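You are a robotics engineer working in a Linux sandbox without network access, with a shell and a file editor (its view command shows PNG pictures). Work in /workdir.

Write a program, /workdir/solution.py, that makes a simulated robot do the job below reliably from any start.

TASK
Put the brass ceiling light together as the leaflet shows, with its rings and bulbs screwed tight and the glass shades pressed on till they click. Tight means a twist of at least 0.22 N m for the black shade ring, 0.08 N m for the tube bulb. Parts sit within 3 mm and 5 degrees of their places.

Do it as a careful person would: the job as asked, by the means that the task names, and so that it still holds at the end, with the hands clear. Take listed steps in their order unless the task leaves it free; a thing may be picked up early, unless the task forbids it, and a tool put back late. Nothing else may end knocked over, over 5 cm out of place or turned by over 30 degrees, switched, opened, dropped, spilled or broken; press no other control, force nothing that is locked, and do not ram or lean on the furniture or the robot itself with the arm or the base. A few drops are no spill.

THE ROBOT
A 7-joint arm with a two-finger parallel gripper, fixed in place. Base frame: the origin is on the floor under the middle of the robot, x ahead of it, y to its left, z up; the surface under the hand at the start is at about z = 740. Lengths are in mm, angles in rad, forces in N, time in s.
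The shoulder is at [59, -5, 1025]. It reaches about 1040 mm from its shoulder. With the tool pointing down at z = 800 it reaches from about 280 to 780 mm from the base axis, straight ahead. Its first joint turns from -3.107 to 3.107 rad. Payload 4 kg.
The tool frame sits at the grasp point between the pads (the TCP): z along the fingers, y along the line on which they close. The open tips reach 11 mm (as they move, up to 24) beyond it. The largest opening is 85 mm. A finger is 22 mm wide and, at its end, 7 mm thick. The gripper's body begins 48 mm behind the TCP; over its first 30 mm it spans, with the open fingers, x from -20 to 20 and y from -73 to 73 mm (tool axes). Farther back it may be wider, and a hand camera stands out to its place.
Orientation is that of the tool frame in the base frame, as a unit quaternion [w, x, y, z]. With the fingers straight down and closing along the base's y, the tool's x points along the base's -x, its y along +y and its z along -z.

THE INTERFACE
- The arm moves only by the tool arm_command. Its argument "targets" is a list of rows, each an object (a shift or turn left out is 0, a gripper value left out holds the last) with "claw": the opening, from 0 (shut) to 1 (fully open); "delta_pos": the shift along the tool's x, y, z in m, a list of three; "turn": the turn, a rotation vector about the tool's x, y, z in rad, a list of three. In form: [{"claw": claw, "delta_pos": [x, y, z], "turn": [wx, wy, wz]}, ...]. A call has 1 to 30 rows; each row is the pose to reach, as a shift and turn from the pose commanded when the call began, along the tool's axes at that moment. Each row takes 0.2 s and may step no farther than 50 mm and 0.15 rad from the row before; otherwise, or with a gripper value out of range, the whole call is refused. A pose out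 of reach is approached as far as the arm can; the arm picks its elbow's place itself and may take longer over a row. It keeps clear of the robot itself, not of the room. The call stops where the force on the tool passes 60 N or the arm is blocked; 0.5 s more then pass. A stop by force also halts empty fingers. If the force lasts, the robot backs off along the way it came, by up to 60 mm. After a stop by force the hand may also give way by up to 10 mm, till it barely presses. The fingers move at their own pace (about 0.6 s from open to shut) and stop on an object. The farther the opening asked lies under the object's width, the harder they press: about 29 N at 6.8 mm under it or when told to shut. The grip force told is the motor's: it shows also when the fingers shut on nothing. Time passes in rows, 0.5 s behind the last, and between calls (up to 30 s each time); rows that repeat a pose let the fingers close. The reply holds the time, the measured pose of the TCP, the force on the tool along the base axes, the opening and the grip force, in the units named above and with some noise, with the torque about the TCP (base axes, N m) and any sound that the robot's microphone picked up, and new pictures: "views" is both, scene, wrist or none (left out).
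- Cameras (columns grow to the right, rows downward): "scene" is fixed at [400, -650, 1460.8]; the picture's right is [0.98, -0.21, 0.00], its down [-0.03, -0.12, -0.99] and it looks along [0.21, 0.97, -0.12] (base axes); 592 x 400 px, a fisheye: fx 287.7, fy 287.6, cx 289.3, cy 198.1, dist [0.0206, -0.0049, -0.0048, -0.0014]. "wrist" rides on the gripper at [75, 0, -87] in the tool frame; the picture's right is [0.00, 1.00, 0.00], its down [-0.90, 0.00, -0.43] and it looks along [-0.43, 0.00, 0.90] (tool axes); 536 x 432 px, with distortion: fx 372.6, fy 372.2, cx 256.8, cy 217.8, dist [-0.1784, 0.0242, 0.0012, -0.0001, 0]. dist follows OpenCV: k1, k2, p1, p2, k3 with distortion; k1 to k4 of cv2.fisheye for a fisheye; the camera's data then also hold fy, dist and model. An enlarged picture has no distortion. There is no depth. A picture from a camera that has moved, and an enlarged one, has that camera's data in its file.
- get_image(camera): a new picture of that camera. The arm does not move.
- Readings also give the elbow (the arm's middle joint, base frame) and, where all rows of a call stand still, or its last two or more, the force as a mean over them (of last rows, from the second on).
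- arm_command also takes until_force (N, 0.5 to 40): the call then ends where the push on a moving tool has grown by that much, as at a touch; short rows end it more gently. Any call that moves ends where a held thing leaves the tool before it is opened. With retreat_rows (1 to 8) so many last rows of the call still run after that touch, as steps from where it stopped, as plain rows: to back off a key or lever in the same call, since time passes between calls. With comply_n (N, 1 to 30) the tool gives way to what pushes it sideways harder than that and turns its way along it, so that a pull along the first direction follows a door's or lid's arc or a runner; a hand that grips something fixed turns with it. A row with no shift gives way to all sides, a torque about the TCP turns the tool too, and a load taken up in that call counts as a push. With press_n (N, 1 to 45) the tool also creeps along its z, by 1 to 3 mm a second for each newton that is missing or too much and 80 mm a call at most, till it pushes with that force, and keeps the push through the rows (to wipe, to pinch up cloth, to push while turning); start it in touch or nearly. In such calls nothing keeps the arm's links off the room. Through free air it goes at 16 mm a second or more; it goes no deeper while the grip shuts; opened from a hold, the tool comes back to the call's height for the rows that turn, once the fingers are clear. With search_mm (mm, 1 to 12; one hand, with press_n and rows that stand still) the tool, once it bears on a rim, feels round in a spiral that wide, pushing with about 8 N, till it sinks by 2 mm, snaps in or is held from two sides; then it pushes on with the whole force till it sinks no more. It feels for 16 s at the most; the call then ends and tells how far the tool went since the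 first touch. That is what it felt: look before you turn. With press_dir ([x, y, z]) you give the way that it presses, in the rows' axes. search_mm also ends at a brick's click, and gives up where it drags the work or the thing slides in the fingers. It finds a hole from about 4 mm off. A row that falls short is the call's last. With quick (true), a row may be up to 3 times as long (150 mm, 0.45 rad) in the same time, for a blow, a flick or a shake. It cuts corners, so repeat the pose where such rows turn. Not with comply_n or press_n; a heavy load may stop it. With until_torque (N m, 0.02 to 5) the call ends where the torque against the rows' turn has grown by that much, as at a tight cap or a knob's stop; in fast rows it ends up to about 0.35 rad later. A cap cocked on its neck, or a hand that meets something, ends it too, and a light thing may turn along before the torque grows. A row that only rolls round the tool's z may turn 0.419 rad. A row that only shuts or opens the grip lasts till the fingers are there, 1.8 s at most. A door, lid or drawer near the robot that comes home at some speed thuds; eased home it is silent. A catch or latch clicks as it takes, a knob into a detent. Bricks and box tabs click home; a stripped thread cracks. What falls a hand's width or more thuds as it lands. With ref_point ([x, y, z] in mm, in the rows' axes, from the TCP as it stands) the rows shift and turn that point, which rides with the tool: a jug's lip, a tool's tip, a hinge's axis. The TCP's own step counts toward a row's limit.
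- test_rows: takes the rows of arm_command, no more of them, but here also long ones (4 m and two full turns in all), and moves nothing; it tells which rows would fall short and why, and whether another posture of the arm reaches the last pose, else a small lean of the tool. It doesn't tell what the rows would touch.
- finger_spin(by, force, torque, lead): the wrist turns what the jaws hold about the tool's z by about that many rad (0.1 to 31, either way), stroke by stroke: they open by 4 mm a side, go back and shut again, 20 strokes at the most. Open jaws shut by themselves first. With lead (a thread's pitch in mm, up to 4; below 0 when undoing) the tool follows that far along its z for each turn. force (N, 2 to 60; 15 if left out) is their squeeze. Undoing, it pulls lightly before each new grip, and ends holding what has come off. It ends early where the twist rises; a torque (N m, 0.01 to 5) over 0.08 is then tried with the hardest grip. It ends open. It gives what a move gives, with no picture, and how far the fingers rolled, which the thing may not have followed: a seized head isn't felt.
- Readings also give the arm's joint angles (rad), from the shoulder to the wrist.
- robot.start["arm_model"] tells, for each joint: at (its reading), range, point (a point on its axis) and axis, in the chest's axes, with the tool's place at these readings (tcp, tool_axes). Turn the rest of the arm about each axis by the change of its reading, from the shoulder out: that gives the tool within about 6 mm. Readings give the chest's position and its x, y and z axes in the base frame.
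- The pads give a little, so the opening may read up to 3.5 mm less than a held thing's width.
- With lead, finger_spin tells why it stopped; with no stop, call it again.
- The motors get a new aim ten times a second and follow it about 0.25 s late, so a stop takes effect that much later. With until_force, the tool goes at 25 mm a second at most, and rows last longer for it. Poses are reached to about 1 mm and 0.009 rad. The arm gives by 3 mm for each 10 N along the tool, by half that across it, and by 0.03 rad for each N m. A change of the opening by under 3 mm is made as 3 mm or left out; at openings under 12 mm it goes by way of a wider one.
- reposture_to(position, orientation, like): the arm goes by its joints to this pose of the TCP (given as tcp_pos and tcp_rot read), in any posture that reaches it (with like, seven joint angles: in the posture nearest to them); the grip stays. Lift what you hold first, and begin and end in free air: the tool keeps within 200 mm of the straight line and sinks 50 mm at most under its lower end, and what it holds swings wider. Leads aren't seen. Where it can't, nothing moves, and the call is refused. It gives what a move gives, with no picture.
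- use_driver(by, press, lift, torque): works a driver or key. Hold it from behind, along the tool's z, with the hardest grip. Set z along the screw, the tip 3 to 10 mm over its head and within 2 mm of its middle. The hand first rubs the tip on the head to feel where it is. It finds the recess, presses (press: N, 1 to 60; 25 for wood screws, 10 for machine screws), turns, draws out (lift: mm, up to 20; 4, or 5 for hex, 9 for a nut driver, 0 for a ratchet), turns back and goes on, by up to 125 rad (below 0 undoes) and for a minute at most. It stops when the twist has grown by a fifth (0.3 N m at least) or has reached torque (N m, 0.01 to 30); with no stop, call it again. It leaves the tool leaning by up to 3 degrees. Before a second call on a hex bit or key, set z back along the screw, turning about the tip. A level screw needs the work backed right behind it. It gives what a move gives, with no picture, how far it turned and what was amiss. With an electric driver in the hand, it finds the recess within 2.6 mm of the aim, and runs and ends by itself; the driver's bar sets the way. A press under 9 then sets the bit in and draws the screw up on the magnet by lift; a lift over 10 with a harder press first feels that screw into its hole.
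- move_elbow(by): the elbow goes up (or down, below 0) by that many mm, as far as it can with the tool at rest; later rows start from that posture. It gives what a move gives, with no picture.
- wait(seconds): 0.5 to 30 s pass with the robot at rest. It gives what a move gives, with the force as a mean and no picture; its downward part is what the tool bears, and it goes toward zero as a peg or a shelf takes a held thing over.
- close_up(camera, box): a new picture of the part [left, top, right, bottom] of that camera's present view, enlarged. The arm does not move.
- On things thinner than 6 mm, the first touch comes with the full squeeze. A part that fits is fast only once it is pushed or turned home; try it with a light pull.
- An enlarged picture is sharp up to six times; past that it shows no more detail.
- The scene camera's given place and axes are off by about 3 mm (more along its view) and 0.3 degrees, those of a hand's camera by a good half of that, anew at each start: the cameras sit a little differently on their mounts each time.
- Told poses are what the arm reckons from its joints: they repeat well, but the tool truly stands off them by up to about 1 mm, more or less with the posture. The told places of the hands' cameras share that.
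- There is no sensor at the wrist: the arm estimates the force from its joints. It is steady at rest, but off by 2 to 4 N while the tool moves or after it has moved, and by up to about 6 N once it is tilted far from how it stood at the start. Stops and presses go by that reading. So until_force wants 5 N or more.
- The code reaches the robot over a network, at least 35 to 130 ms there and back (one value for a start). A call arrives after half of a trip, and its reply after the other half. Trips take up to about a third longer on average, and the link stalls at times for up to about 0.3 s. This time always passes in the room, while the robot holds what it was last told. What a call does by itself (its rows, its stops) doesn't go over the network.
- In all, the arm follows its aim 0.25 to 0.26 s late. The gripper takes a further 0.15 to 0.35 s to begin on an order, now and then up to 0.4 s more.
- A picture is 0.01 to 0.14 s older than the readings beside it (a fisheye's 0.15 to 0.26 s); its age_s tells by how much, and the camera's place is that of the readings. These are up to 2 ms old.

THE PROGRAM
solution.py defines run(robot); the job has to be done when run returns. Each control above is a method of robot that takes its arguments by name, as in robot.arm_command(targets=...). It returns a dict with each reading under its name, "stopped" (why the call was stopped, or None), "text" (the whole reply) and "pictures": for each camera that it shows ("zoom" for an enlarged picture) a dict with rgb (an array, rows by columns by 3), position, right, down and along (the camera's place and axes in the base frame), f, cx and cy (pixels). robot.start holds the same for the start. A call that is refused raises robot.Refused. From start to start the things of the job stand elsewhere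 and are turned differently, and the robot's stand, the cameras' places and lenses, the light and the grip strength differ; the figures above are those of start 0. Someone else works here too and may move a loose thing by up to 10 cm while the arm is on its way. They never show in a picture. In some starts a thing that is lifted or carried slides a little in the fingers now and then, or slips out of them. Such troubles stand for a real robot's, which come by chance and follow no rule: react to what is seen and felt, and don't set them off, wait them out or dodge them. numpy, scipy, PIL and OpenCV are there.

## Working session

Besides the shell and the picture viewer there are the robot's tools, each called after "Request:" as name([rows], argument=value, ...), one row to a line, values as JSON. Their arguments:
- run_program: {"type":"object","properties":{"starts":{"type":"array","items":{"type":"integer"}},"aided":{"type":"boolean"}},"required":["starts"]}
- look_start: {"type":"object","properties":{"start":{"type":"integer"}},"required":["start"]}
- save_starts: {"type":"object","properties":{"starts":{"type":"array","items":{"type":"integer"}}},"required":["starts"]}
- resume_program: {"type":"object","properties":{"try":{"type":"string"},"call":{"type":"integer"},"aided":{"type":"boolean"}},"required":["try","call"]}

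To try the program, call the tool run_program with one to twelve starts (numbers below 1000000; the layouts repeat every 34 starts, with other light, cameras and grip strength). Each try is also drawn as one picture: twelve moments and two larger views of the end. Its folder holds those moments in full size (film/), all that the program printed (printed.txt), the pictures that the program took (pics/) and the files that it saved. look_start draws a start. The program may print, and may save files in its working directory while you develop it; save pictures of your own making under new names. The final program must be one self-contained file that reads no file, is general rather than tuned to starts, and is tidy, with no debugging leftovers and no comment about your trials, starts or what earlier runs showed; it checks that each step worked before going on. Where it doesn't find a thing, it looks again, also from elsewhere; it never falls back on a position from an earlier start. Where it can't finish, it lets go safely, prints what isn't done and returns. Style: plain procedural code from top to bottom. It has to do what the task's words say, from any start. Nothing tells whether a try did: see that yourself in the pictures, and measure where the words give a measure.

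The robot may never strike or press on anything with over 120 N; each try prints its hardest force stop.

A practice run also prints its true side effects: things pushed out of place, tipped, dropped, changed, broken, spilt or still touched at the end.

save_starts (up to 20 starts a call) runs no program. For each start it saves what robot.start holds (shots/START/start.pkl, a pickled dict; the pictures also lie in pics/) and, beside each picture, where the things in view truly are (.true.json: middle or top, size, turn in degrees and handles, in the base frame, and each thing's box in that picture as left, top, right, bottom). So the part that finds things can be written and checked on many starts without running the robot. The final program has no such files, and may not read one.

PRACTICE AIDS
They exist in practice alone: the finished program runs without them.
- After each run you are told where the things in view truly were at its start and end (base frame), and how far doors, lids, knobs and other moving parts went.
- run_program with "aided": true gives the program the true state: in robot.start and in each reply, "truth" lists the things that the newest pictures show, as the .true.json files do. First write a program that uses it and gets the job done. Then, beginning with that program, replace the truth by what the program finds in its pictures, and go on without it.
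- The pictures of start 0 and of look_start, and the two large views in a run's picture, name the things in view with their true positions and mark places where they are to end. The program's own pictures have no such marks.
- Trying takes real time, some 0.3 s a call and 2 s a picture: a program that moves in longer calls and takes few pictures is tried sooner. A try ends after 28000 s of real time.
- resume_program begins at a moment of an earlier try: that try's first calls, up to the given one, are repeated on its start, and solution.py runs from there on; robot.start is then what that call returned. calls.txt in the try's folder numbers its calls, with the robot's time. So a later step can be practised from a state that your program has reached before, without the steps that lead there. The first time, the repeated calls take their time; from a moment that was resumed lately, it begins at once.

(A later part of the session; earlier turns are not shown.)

```bash
cd /workdir && cat src/e_scene.py src/dbgw.py
```

```text
# ---------------------------------------------------------------- what is known of the table

def socket(index):
    bar = state["bar"]
    top = bar["c"] + (index - 1) * SOCKET_PITCH * heading(bar["yaw"]) + SOCKET_TOP * UP
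    return {"kind": "socket", "c": top, "a": UP}


def on_socket(index, kind, underside):
    rise = underside + LENGTH[kind] / 2 - SOCKET_TOP
    return {"kind": kind, "c": socket(index)["c"] + rise * UP, "a": UP}


def stack(index):
    """A socket and the parts that are on it."""
    return [socket(index)] + [on_socket(index, *entry) for entry in state["stacks"][index].items()]


def lying(thing):
    return abs(thing["a"][2]) < 0.6


def free_sockets(kind):
    return [index for index in range(3) if kind not in state["stacks"][index]]


def fixed_solids():
    bar = state["bar"]
    solids = [solid(bar["c"], rot_z(bar["yaw"]), (*BAR_HALF, BAR_TOP)), *state["furniture"].values()]
    for index in range(3):
        solids.append(solid(socket(index)["c"] - 39 * UP, np.eye(3), (15, 39)))
        solids += [part_solid(thing) for thing in stack(index)[1:]]
    return solids


def obstacles(without=None):
    """Solids for all that stands on the table; one tall slab as long as it hasn't been seen."""
    if not state["overview"]:
        return [solid([0, 0, state["table"]], np.eye(3), (2000, 290))]
    return fixed_solids() + [part_solid(thing) for thing in state["loose"] if thing is not without]


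def riding_balls():
    """Balls that cover the hand and what it holds."""
    balls = hand_balls(state["width"])
    return np.vstack([balls, part_balls(state["held"])]) if state["held"] else balls


def go(robot, p, rot, q):
    return travel(robot, p, rot, q, riding_balls(), obstacles())


def table_point(azimuth, radius):
    return radius * heading(azimuth) + state["table"] * UP


def outward(point):
    return bearing(point - state["arm"]["shoulder"])


def leaned(rots, point, degrees):
    """Tool axes with the fingers tipped away from the robot by each of these angles."""
    leans = spin(heading(outward(point) - math.pi / 2), np.radians(degrees))
    return (leans[:, None] @ rots).reshape(-1, 3, 3)


# ---------------------------------------------------------------- looking

def inspect(robot, point, reach, turn=None, slant=0.0):
    """Look down at a point from this far, with the tool turned so from outward. None if it can't."""
    turns = np.arange(12) * math.pi / 6 if turn is None else np.array([turn])
    rots = leaned(rot_z(outward(point) + turns) @ DOWN_TOOL, point, np.arange(-20, 61, 10))
    places = point - rots @ (CAMERA + reach * SIGHT)
    cost = 6 * (np.arccos(-(rots @ SIGHT)[:, 2]) - slant) ** 2 - 0.1 * (rots * state["rot"]).sum((1, 2))
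    best = choose([places], rots, riding_balls() + [0, 0, 0, 10], obstacles(), cost)
    return look(robot) if best and go(robot, places[best[0]], rots[best[0]], best[1]) else None


def fit_bar(view, reach):
    """Correct the bar's place by the sockets and what is on them. True if they were seen."""
    things = [stack(index) for index in range(3)]
    fitted, strength = fit_edges(view, sum(things, []),
                                 level_freedoms(reach, state["bar"]["c"], reach / 150))
    if strength < 0.42:
        return False
    first, middle, last = [thing["c"] for thing in fitted if thing["kind"] == "socket"]
    state["bar"] = {"c": middle - SOCKET_TOP * UP, "yaw": bearing(last - first)}
    return True


def spot_bar(view, near):
    """Find the bar within reach of a point and take the wood's colour from around it."""
    before = state["bar"]
    for _, centre, yaw in detect([view], "bar", near, 130, least=0.55):
        if before and math.cos(yaw - before["yaw"]) < 0:
            yaw += math.pi
        state["bar"] = {"c": np.r_[centre[:2], state["table"]], "yaw": yaw}
        if fit_bar(view, 12):
            around = heading(np.arange(0, 2 * math.pi, 0.02)) * (220, 75, 0) @ rot_z(-yaw)
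            pixels = project(view, state["bar"]["c"] + around)
            state["wood"] = np.median(sample(view["logs"], pixels)[sample(view["open"], pixels) > 0.99], 0)
            return True
    state["bar"] = before
    return False


def check_bar(robot):
    """Measure the bar's place again from above, as work on it may have shifted it."""
    view = inspect(robot, socket(1)["c"], 340)
    return bool(view) and (fit_bar(view, 4) or spot_bar(view, state["bar"]["c"]))


def find_bar(robot):
    """Look over the table till the light bar shows. True if it did."""
    first = bearing(state["bar"]["c"] if state["bar"] else state["p"])
    for radius, offset in itertools.product((620, 780, 460), (0, 0.4, -0.4, 0.8, -0.8, 1.3, -1.3)):
        point = table_point(first + offset, radius)
        view = inspect(robot, point, 540, 0.0)
        for _, centre, _ in detect([view], "bar", point, 300, least=0.55) if view else []:
            view = inspect(robot, centre, 470, 0.0)
            if view and spot_bar(view, centre):
                return True
    return False


def fit_rack(view, reach):
    """Correct the rack's place by its three holes, if they show."""
    rack = state["furniture"].get("rack")
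    if rack:
        holes = [{"kind": "hole", "c": rack["c"] + rack["axes"] @ (60 * k, 0, RACK_TOP), "a": UP}
                 for k in (-1, 0, 1)]
        if len(visible_edges(view, holes)[0]) > 40:
            holes, strength = fit_edges(view, holes, level_freedoms(reach, rack["c"], reach / 70))
            if strength > 0.6:
                rack["c"] = holes[1]["c"] - RACK_TOP * UP
                rack["axes"] = rot_z(bearing(holes[2]["c"] - holes[0]["c"]))


def find_furniture(views):
    """The bulb rack and the leaflet, which the hand has to keep off."""
    for _, centre, yaw in detect(views, "rack", state["bar"]["c"], 420, least=0.55):
        state["furniture"]["rack"] = solid(centre - 22 * UP, rot_z(yaw), (*RACK_HALF, RACK_TOP))
        fit_rack(min(views, key=lambda view: np.linalg.norm(project(view, centre) - (260, 160))), 6)
    for _, foot, yaw in detect(views, "leaflet", state["bar"]["c"], 380, least=0.65):
        axes = rot_z(yaw) @ rot_y(0.5)
        state["furniture"]["leaflet"] = solid(foot + axes @ (57, 0, 130), axes, (60, 218, 178))


def measure(view, thing, reach):
    """A thing on the table moved onto its edges in the picture, and how strong those are."""
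    turns = (thing["c"], min(reach / 45, 0.25)) if lying(thing) else ()
    [thing], strength = fit_edges(view, [thing], level_freedoms(reach, *turns))
    return thing, strength


def remeasure(view, thing):
    """Correct a loose part's place from a near picture. False if it isn't there."""
    if thing["kind"] == "gallery":      # one that has fallen may lie on its head
        fits = [measure(view, {**thing, "a": axis}, 8) for axis in (UP, -UP)]
        seen, strength = fits[int(fits[1][1] > fits[0][1] + 0.15)]
    else:
        seen, strength = measure(view, thing, 8)
    if strength < 0.36 or colour_match(view, seen) < 0.25:
        return False
    thing.update(seen)
    return True


def spot_parts(view):
    """The loose parts that one picture may show, each with a score and its line of sight."""
    eye, ahead = view["position"], view["axes"][:, 2]
    middle = eye + ahead * (state["table"] - eye[2]) / ahead[2]
    fixed, found = fixed_solids(), []
    for kind in filter(free_sockets, ORDER):
        for match, centre, angle in detect([view], kind, middle, 360, 5, 0.45 if kind == "shade" else 0.7):
            back = unit(eye - centre)
            sight = centre + np.arange(-2, 400, 4)[:, None] * back
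            axis = heading(angle) if kind in ("bulb", "shade") else UP
            guesses = [(0.0, axis, 20), (31.0, UP, 35)] if kind == "shade" else [(0.0, axis, 9)]
            if distance(centre + back * RACK_TOP / back[2] - (SEARCH[kind][0] + 5) * UP, fixed) < -2:
                guesses = [(RACK_TOP, axis, guesses[0][2])]     # it lies on the rack or on the bar
            for rise, axis, reach in guesses:
                if distance(sight[sight[:, 2] > centre[2] + rise - 3], fixed).min() > 3:
                    guess = {"kind": kind, "c": centre + back * rise / back[2], "a": axis}
                    thing, strength = measure(view, guess, reach)
                    match = 1.3 * colour_match(view, thing) if kind == "shade" else match
                    score = match + 2 * strength + back[2] - 0.4 * (rise == RACK_TOP)
                    if match > 0.7 and strength > 0.38:
                        found.append({**thing, "score": score, "sight": sight})
    return found


def merge_parts(found):
    """The best of the parts found, without those that overlap or show through a better one."""
    parts = []
    for thing in sorted(found, key=lambda thing: -thing["score"]):
        known, balls = [part_solid(part) for part in parts], part_balls(thing)
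        if (distance(thing["sight"], known).min() > 2
                and (distance(balls[:, :3], known) - balls[:, 3]).min() > -10):
            parts.append(thing)
    return parts


def survey(robot, wide=False):
    """Find the bar and all that lies around it afresh. True if the bar was found."""
    if not state["held"]:
        set_jaws(robot, FULL_OPEN)
    if not find_bar(robot):
        return False
    azimuth, views = bearing(state["bar"]["c"]), []
    for radius, count, way in ((460, 3, 1), (640, 4, -1), (820, 3, 1)):
        span = 1.0 if wide else 0.17 * count
        for offset in np.linspace(-way * span, way * span, count + 3 * wide):
            views += filter(None, [inspect(robot, table_point(azimuth + offset, radius), 470, 0.0)])
    if not views:
        return False
    find_furniture(views)
    state.update(overview=views, loose=merge_parts(sum(map(spot_parts, views), [])), stale=False)
    return True


def calibrate(robot):
    """Find the camera's true mount and the table's height from the sockets, seen from all sides."""
    sightings = []
    for turn in (2.1, 0.7, -0.7, -2.1):
        view = inspect(robot, socket(1)["c"], 300, turn)
        for index in range(3) if view else []:
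            [seen], strength = fit_edges(view, [socket(index)], level_freedoms(5))
            if strength > 0.6:
                sightings.append((view, index, project(view, seen["c"])))
    guess = np.r_[np.zeros(6), state["bar"]["c"], state["bar"]["yaw"]]
    spread = np.array([1.0, 1.0, 1.0, 0.002, 0.002, 0.002, 5.0, 5.0, 0.6, 0.03])

    def misses(steps):
        values = guess + steps * spread
        state.update(camera=values[:6], table=values[8], bar={"c": values[6:9], "yaw": values[9]})
        errors = [steps]
        for view, index, pixel in sightings:
            mount_camera(view, state["camera"])
            errors.append((project(view, socket(index)["c"]) - pixel) / 0.6)
        return np.concatenate(errors)

    misses(optimize.least_squares(misses, np.zeros(10), loss="soft_l1").x)
    for thing in state["loose"]:
        thing["c"][2] += state["table"] - guess[8]


# ======== dev wrapper
import pickle as _pk, time as _time
_log = open('log.txt', 'w')
def LOG(*a):
    print(*a, file=_log, flush=True)
np.set_printoptions(precision=2, suppress=True, linewidth=200)
_SKIP = ('t','tcp_pos','tcp_rot','contact_force','moment','grip_width','grasp_force','joint angles','elbow','chest position','chest axes',"joints allow a turn about the tool's z of", 'stopped')
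class _Robot:
    def __init__(self, robot):
        self.r = robot; self.start = robot.start; self.Refused = robot.Refused; self.n = 0; self.shots = []
    def __getattr__(self, name):
        import sys
        def call(**kw):
            who = '/'.join(f.f_code.co_name for f in [sys._getframe(k) for k in range(1, 5)][::-1] if f.f_code.co_name not in ('<genexpr>', 'follow', 'reposture', 'run', '_run'))
            try:
                r = getattr(self.r, name)(**kw)
            except self.r.Refused as e:
                self.n += 1
                LOG(f'{self.n:4d} {who} REFUSED {name} {str(e)[:150]}'); raise
            self.n += 1
            if 't' not in r or 'tcp_pos' not in r:
                LOG(f'{self.n:4d} {who} {name} {r["text"][:200]!r}'); return r
            ex = [l[:160] for l in r['text'].split('\n') if l.split(':')[0] not in _SKIP and not l.startswith(('picture', 'wrist', 'truth'))]
            opts = {k: v for k, v in kw.items() if k not in ('targets', 'position', 'orientation', 'like', 'press_dir')}
            LOG(f"{self.n:4d} {who} t={r['t']:.0f} p={r['tcp_pos']} F={r['contact_force']} w={r['grip_width']} {opts or ''} {'STOP ' + r['stopped'][:90] if r['stopped'] else ''} {ex or ''}")
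            if 'wrist' in r.get('pictures', {}):
                pic = dict(r['pictures']['wrist']); pic['rgb'] = cv2.imencode('.png', pic['rgb'])[1]
                rec = {k: v for k, v in r.items() if k not in ('pictures', 'text')}
                rec.update(pic=pic, n=self.n, who=who, state={k: (v if k != 'overview' else len(v)) for k, v in state.items()})
                with open('shots.pkl', 'ab') as f: _pk.dump(rec, f)
            return r
        return call
_run = run
def run(robot):
    t0 = _time.process_time()
    _run(_Robot(robot))
    LOG('cpu', _time.process_time() - t0)
```

```bash
cd /workdir && cat src/d_vision.py; cat lg.sh; cat tmp/sum.sh; ls; ls runs 2>/dev/null | tail -20
```

```text
# ---------------------------------------------------------------- pictures

def project(view, points):
    local = (points - view["position"]) @ view["axes"]
    depth = np.maximum(local[..., 2], 1e-3)
    x, y = np.clip(local[..., 0] / depth, -1.3, 1.3), np.clip(local[..., 1] / depth, -1.3, 1.3)
    k1, k2, p1, p2, k3 = view["dist"]
    r2 = x * x + y * y
    scale = 1 + r2 * (k1 + r2 * (k2 + r2 * k3))
    u = x * scale + 2 * p1 * x * y + p2 * (r2 + 2 * x * x)
    v = y * scale + p1 * (r2 + 2 * y * y) + 2 * p2 * x * y
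    return np.stack([view["cx"] + view["f"] * u, view["cy"] + view["fy"] * v], -1)


def sample(image, pixels):
    """The image at these pixels; 0 outside it."""
    grid = pixels.reshape(pixels.shape[0], -1, 2).astype(np.float32)
    values = cv2.remap(image, grid, None, cv2.INTER_LINEAR)
    return values.reshape(pixels.shape[:-1] + image.shape[2:])


def mount_camera(view, correction):
    """Set the view's camera from its told place and a correction (shift, turn) in tool axes."""
    view["position"] = view["told position"] + view["rot"] @ correction[:3]
    view["axes"] = Rotation.from_rotvec(view["rot"] @ correction[3:]).as_matrix() @ view["told axes"]


def uncovered(view, balls):
    """1 where the picture is not hidden by these balls, which ride with the tool."""
    mask = np.ones(view["logs"].shape[:2], np.float32)
    centres = view["p"] + balls[:, :3] @ view["rot"].T
    depths = (centres - view["position"]) @ view["axes"][:, 2]
    for (u, v), depth, radius in zip(project(view, centres), depths, balls[:, 3]):
        if depth > 30 and radius < 15:
            cv2.circle(mask, (round(u), round(v)), round(view["f"] * (radius + 2.5) / depth), 0, -1)
    return mask


def make_view(reply):
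    """A wrist picture as brightness, redness and yellowness, each counted from the table's wood."""
    picture = reply["pictures"]["wrist"]
    view = {key: picture[key] for key in ("f", "fy", "cx", "cy", "dist")}
    view.update({"p": state["p"], "rot": state["rot"], "told position": picture["position"],
                 "told axes": np.stack([picture["right"], picture["down"], picture["along"]], 1)})
    mount_camera(view, state["camera"])
    logs = np.log(cv2.GaussianBlur(picture["rgb"].astype(np.float32), (0, 0), 0.7) + 4)
    red, green, blue = cv2.split(logs)
    view["logs"] = cv2.merge([green, red - green, green - blue])
    view["open"] = uncovered(view, riding_balls())
    balance(view)
    return view


def balance(view):
    """Find the wood's colour in this picture: near the known one, else the commonest warm one."""
    pixels = view["logs"][::4, ::4].reshape(-1, 3)
    wood = state["wood"]
    if wood is None:
        reds, yellows = np.arange(0.0, 0.3, 0.01), np.arange(0.17, 0.46, 0.01)
        counts = np.histogram2d(*pixels[pixels[:, 0] > 4.5, 1:].T, [reds, yellows])[0]
        row, column = np.unravel_index(np.argmax(ndimage.gaussian_filter(counts, 1)), counts.shape)
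        wood = np.array([4.95, reds[row], yellows[column]])
    for reach in (0.05, 0.04, 0.03):
        near = (np.abs(pixels - wood) < (0.45, reach * 0.7, reach)).all(1)
        if near.sum() > 600:
            wood = np.median(pixels[near], 0)
    view["colour"] = view["logs"] - wood.astype(np.float32)


def look(robot):
    return make_view(note(robot.arm_command(targets=[{}], views="wrist")))


def ramp(values, low, high):
    return np.clip((values - low) / (high - low), 0, 1)


def material(view, name):
    """How much each pixel looks like a material, from 0 to 1."""
    light, red, yellow = cv2.split(view["colour"])
    if name == "brass":
        return ramp(yellow, 0.14, 0.30)
    if name == "black":
        return ramp(light, -0.45, -0.8) * ramp(yellow, 0.2, 0.1) * ramp(yellow, -0.6, -0.45)
    if name == "amber":
        return (ramp(yellow, 0.03, 0.10) * ramp(yellow, 0.34, 0.24) * ramp(red, -0.03, 0.0)
                * ramp(light, -0.5, -0.3))
    if name == "silver":
        return ramp(yellow, -0.03, -0.12) * ramp(red, -0.25, -0.15)
    if name == "green":
        return (ramp(red, -0.08, -0.15) * ramp(0.6 * yellow - red, 0.07, 0.14)
                * ramp(yellow, -0.55, -0.42) * ramp(light, -1.3, -1.0))
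    if name == "blue":
        return ramp(yellow, -0.4, -0.55)
    if name == "paper":
        return (ramp(yellow, -0.09, -0.15) * ramp(yellow, -0.36, -0.3) * ramp(light, -0.7, -0.45)
                * ramp(red, -0.2, -0.14))
    return ramp(np.hypot(red * 1.5, yellow), 0.09, 0.06) * ramp(light, -0.9, -0.6)


# ---------------------------------------------------------------- finding things on the table

def ground_grid(centre, half, height, cell):
    steps = np.arange(-half, half + 1, cell)
    x, y = np.meshgrid(centre[0] + steps, centre[1] + steps, indexing="ij")
    return np.stack([x, y, 0 * x + state["table"] + height], -1)


def plan_view(views, grid, names):
    """Materials on a level grid, mixed from the views that look most steeply at each cell."""
    total, maps = 0.0, dict.fromkeys(names, 0.0)
    for view in views:
        pixels = project(view, grid)
        steep = unit(view["position"] - grid)[..., 2]
        weight = (sample(view["open"], pixels) > 0.99) * (steep > 0.45) * steep ** 12
        total = total + weight
        for name in names:
            maps[name] = maps[name] + weight * sample(material(view, name), pixels)
    maps = {name: (value / np.maximum(total, 1e-9)).astype(np.float32) for name, value in maps.items()}
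    return maps, (total > 0).astype(np.float32)


def stencil(kind, u, v):
    """The regions of a thing seen from above, as (material, weight, region); its body first.

    u runs along the thing, and v across it.
    """
    r, side = np.hypot(u, v), np.abs(v)

    def border(length, width, near, far):
        out = np.maximum(np.abs(u) - length, side - width)
        return (out > near) & (out < far)

    if kind == "gallery":
        return [("brass", 1, (r > 18) & (r < 27)), ("brass", -0.4, r < 7),
                ("brass", -1, (r > 35) & (r < 42)), ("wood", 0.3, (r > 35) & (r < 42))]
    if kind == "ring":
        return [("black", 1, (r > 15) & (r < 20.5)), ("black", -0.5, r < 8),
                ("black", -1, (r > 28) & (r < 34)), ("wood", 0.3, (r > 28) & (r < 34))]
    if kind == "bulb":
        return [("amber", 0.8, (u > -16) & (u < 39) & (side < 11)),
                ("silver", 0.4, (u > -42) & (u < -25) & (side < 5)),
                ("amber", -0.8, border(42, 12, 4, 10)), ("wood", 0.2, border(42, 12, 4, 10))]
    if kind == "shade":
        return [("green", 1, border(60, 29, -99, -2)), ("green", -0.7, border(64, 29, 4, 12)),
                ("wood", 0.3, border(64, 29, 4, 12))]
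    if kind == "bar":
        return [("brass", 1, border(*BAR_HALF, -16, -2)), ("brass", -1, border(*BAR_HALF, 5, 16)),
                ("wood", 0.3, border(*BAR_HALF, 5, 16))]
    if kind == "rack":
        return [("blue", 1, border(*RACK_HALF, -14, -2)), ("blue", -1, border(*RACK_HALF, 3, 12))]
    return [("paper", 1, (u > 1) & (u < 13) & (side < 205)), ("paper", -0.7, (u > -16) & (u < -3) & (side < 205)),
            ("paper", -0.6, (u > -4) & (u < 10) & (side > 218) & (side < 250)),
            ("wood", 0.3, (u > -16) & (u < -3) & (side < 205))]


# For each kind: the height to look at, the size of a cell, the stencil's reach, and the span
# (in half turns) and number of its headings.
SEARCH = {"gallery": (8, 3, 45, 1, 1), "ring": (7, 2.5, 35, 1, 1), "bulb": (12.5, 3, 60, 2, 32),
          "shade": (29, 5, 90, 1, 18), "bar": (20, 4, 196, 1, 60),
          "rack": (22, 4, 112, 1, 36), "leaflet": (0, 4, 256, 2, 120)}


def detect(views, kind, centre, half, count=1, least=0.6, seen=0.8):
    """The best matches for a kind within a square of the table, as (score, centre, heading)."""
    height, cell, reach, span, turns = SEARCH[kind]
    grid = ground_grid(centre, half + reach, height, cell)
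    x, y = np.meshgrid(*[np.arange(-reach, reach + 1, cell)] * 2, indexing="ij")
    maps, known = plan_view(views, grid, {name for name, _, _ in stencil(kind, x, y)})
    best, angles = np.zeros(known.shape), np.zeros(known.shape)
    for angle in np.arange(turns) * span * math.pi / turns:
        cos, sin = math.cos(angle), math.sin(angle)
        score = 0.0
        for index, (name, weight, region) in enumerate(stencil(kind, x * cos + y * sin, y * cos - x * sin)):
            kernel = (region / region.sum()).astype(np.float32)
            cover = cv2.filter2D(known, -1, kernel, borderType=cv2.BORDER_CONSTANT)
            share = cv2.filter2D(maps[name], -1, kernel, borderType=cv2.BORDER_CONSTANT)
            score = score + weight * share / np.maximum(cover, seen if index == 0 else 0.5)
        angles[score > best] = angle
        best = np.maximum(best, score)
    best[np.abs(grid - grid.mean((0, 1))).max(-1) > half] = 0
    found = []
    while len(found) < count and best.max() > least:
        peak = np.unravel_index(np.argmax(best), best.shape)
        found.append((best[peak], grid[peak].copy(), angles[peak]))
        offset = (grid - grid[peak]) @ rot_z(angles[peak])
        length, width = {"bulb": (60, 20), "shade": (90, 45)}.get(kind, (38, 38))
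        best[(np.abs(offset[..., 0]) < length) & (np.abs(offset[..., 1]) < width)] = 0
    return found


# ---------------------------------------------------------------- measuring things by their edges

# Each shape as cylinders (from, to, radius) and further circles (at, radius) along its axis,
# counted from its centre; those of a socket and of a hole in the rack are counted from the top.
CYLINDERS = {"gallery": [(-7.5, 0.5, 29), (0.5, 6, 24)], "ring": [(-6.5, 6.5, 21)],
             "bulb": [(-41, -30, 6.8), (-30, -23, 8.2), (-14, 31, 12.5)],
             "shade": [(-60, 60, 29)], "socket": [(-38, -3.8, 14)], "hole": []}
CIRCLES = {"gallery": [(7.5, 22.5), (7.5, 14.5), (-7.5, 14.5)], "ring": [(6.5, 16)],
           "bulb": [(-22, 8.4)], "shade": [], "socket": [(-1.3, 12), (-1.3, 9.25)], "hole": [(0, 9.25)]}


def shape_solids(thing):
    axes = turn_onto(UP, thing["a"])
    return [solid(thing["c"] + thing["a"] * (low + high) / 2, axes, (radius, (high - low) / 2))
            for low, high, radius in CYLINDERS[thing["kind"]]]


def shape_edges(thing, eye):
    """Points on the edges that a thing can show to the eye, and the way each edge runs."""
    kind, centre, axis = thing["kind"], thing["c"], thing["a"]
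    axes = turn_onto(UP, axis)
    points, ways = [], []
    circles = [(s, radius) for low, high, radius in CYLINDERS[kind] for s in (low, high)]
    for s, radius in CIRCLES[kind] + ([] if kind == "bulb" else circles):
        out = heading(np.linspace(0, 2 * math.pi, max(int(radius * 2.5), 30), endpoint=False)) @ axes.T
        points.append(centre + s * axis + radius * out)
        ways.append(np.cross(axis, out))
    towards = (eye - centre) - axis * ((eye - centre) @ axis)
    away = np.linalg.norm(towards)
    for (low, high, radius), sign in itertools.product(CYLINDERS[kind], (1, -1)):
        if away > radius * 1.2:
            out = spin(axis, sign * math.acos(radius / away)) @ towards / away
            stations = np.arange(low + 0.5, high, 0.8 if kind == "bulb" else 2.0)[:, None]
            points.append(centre + stations * axis + radius * out)
            ways.append(0 * stations + axis)
    if kind == "bulb":
        for s, radius, sign in ((30.5, 12.3, 1), (-36.3, 6.5, -1)):
            sight = unit(eye - centre - s * axis)
            pole = unit(sign * axis - sight * (sign * axis @ sight))
            out = spin(sight, np.linspace(-1, 1, int(radius * 3))) @ pole
            points.append(centre + s * axis + radius * out)
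            ways.append(np.cross(sight, out))
    return np.concatenate(points), np.concatenate(ways)


def visible_edges(view, things, covers=(), mask=None):
    """The edge points of these things that nothing hides, and their normals in the picture."""
    points, ways = map(np.concatenate, zip(*[shape_edges(thing, view["position"]) for thing in things]))
    opaque = [one for thing in [*things, *covers] if thing["kind"] not in ("shade", "bulb")
              for one in shape_solids(thing)]
    rays = points + np.geomspace(1.5, 90, 14)[:, None, None] * unit(view["position"] - points)
    pixels = project(view, points)
    along = project(view, points + ways) - pixels
    keep = (distance(rays, opaque).min(0) > -0.4) & (np.linalg.norm(along, axis=-1) > 0.2)
    keep &= sample(view["open"] if mask is None else mask, pixels) > 0.99
    return points[keep], unit(along[keep]) @ [[0, 1], [-1, 0]]


def fit_edges(view, things, freedoms, covers=(), mask=None):
    """Move things together till their edges lie on the picture's.

    Each freedom is (way, pivot, reach): a shift along the way if the pivot is None, else a turn.
    Returns the moved things and the mean strength of the edges under them, from 0 to 1.
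    """
    contrast = view["colour"] * np.float32([1.0, 3.0, 2.5])
    strength = 0.0
    for narrowing in (1.0, 0.35, 0.12, 0.04):
        points, normals = visible_edges(view, things, covers, mask)
        if len(points) < 25:
            return things, 0.0
        pixels = project(view, points)
        flows = [way if pivot is None else np.cross(way, points - pivot) for way, pivot, _ in freedoms]
        reach = np.array([one[2] for one in freedoms]) * narrowing
        gain = np.stack([((project(view, points + 0.01 * r * flow) - pixels) * normals).sum(-1) * 100
                         for flow, r in zip(flows, reach)], -1)
        levels = {1: 41, 2: 21, 3: 15}.get(len(freedoms), 9)
        trials = np.array(list(itertools.product(np.linspace(-1, 1, levels), repeat=len(freedoms))))
        span = np.abs(gain).sum(1).max() + 6
        offsets = np.arange(-span, span, 0.25)
        profile = sample(contrast, pixels[:, None] + offsets[:, None] * normals[:, None])
        blur = max(np.abs(gain).mean(0).max() / levels * 1.2, 0.5)
        slope = np.linalg.norm(ndimage.gaussian_filter1d(profile, 2.5, 1, order=1), axis=-1) * 4
        edge = ndimage.gaussian_filter1d(slope / (slope + 0.1), blur * 4, 1)
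        bins = np.rint((trials @ gain.T + span) * 4).astype(int)
        scores = edge[np.arange(len(points)), bins].mean(1)
        best = np.argmax(scores - 0.01 * narrowing * (trials ** 2).sum(1))
        strength = scores[best]
        for (way, pivot, _), amount in zip(freedoms, trials[best] * reach):
            things = [moved(thing, way, pivot, amount) for thing in things]
    return things, strength


def colour_match(view, thing):
    """How much more of a part's material lies inside its outline than just outside, up to 1."""
    outline = cv2.convexHull(project(view, shape_edges(thing, view["position"])[0]).astype(np.int32))
    inside = cv2.fillConvexPoly(np.zeros(view["open"].shape, np.uint8), outline, 1)
    band = (cv2.dilate(inside, np.ones((17, 17))) - cv2.dilate(inside, np.ones((5, 5)))) * view["open"]
    share, inside = material(view, MATERIAL[thing["kind"]]), inside * view["open"]
    return ((share * inside).sum() / max(inside.sum(), 0.6 * cv2.contourArea(outline), 1)
            - (share * band).sum() / max(band.sum(), 1))


def moved(thing, way, pivot, amount):
    if pivot is None:
        return {**thing, "c": thing["c"] + way * amount}
    turn = spin(way, amount)
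    return {**thing, "c": pivot + turn @ (thing["c"] - pivot), "a": turn @ thing["a"]}


def level_freedoms(reach, pivot=None, turn=0.0):
    shifts = [(way, None, reach) for way in np.eye(3)[:2]]
    return shifts if pivot is None else shifts + [(UP, pivot, turn)]


#!/bin/bash
# usage: lg.sh run from to [all]
f=runs/$1/log.txt
awk -v a=${2:-0} -v b=${3:-99999} '{n=$1+0; if(n>0) cur=n; if(cur>=a && cur<=b) print}' $f | { if [ -n "$4" ]; then cat; else grep -v -E "survey/|find_bar|inspect/go|calibrate/|go_before/set_jaws|put_on/move t=.*w=[0-9.]+ *$|screw|^ *[0-9]+ (go/)?travel t=.*w=[0-9.]+ *$|^ *[0-9]+  t=.*w=[0-9.]+ *$"; fi; } | sed -E "s/(assemble|mount_three|take_part|fasten)\///g; s/\{'views': 'wrist'\}//; s/\{'until_force': ([0-9]+)\}/uf\1/; s/array//g; s/'kind': //g; s/\['mean force[^]]*\]'\]//; s/STOP stopped in row ([0-9]+): the force on the tool changed.*/TOUCH r\1/; s/ +/ /g" | cut -c1-${W:-190}
#!/bin/bash
# usage: sum.sh 027
for d in /workdir/runs/$1_start*; do f=$d/log.txt
echo "$(basename $d) torque=$(grep -c 'torque asked for' $f) snap=$(grep -c 'snap' $f) pop=$(grep -c 'pop' $f) heard=[$(grep -o "heard: [a-z ,]*" $f | grep -v snap | sort | uniq -c | tr -s ' ' | tr '\n' ';')] left=$(grep -c 'left the tool' $f) refused=$(grep -c REFUSED $f) surveys=$(grep -c 'survey/set_jaws' $f) takeoff=$(grep -c 'take_off/lift/grip/set_jaws' $f) laydown=$(grep -c 'lay_down/let_go/set_jaws' $f) probes=$(grep underside $f | grep -vc '(0, 0)') $(grep cpu $f)"
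done
build.sh
clean.py
dev.py
lg.sh
lib0.py
mont.py
ov.py
pics
runs
shots
solution.py
src
start0
tmp
027_start61
027_start62
027_start64
027_start65
028_start204
028_start206
028_start207
028_start209
028_start210
028_start212
028_start214
028_start215
028_start216
028_start218
028_start219
028_start220
029_start238
029_start242
029_start249
029_start269
```

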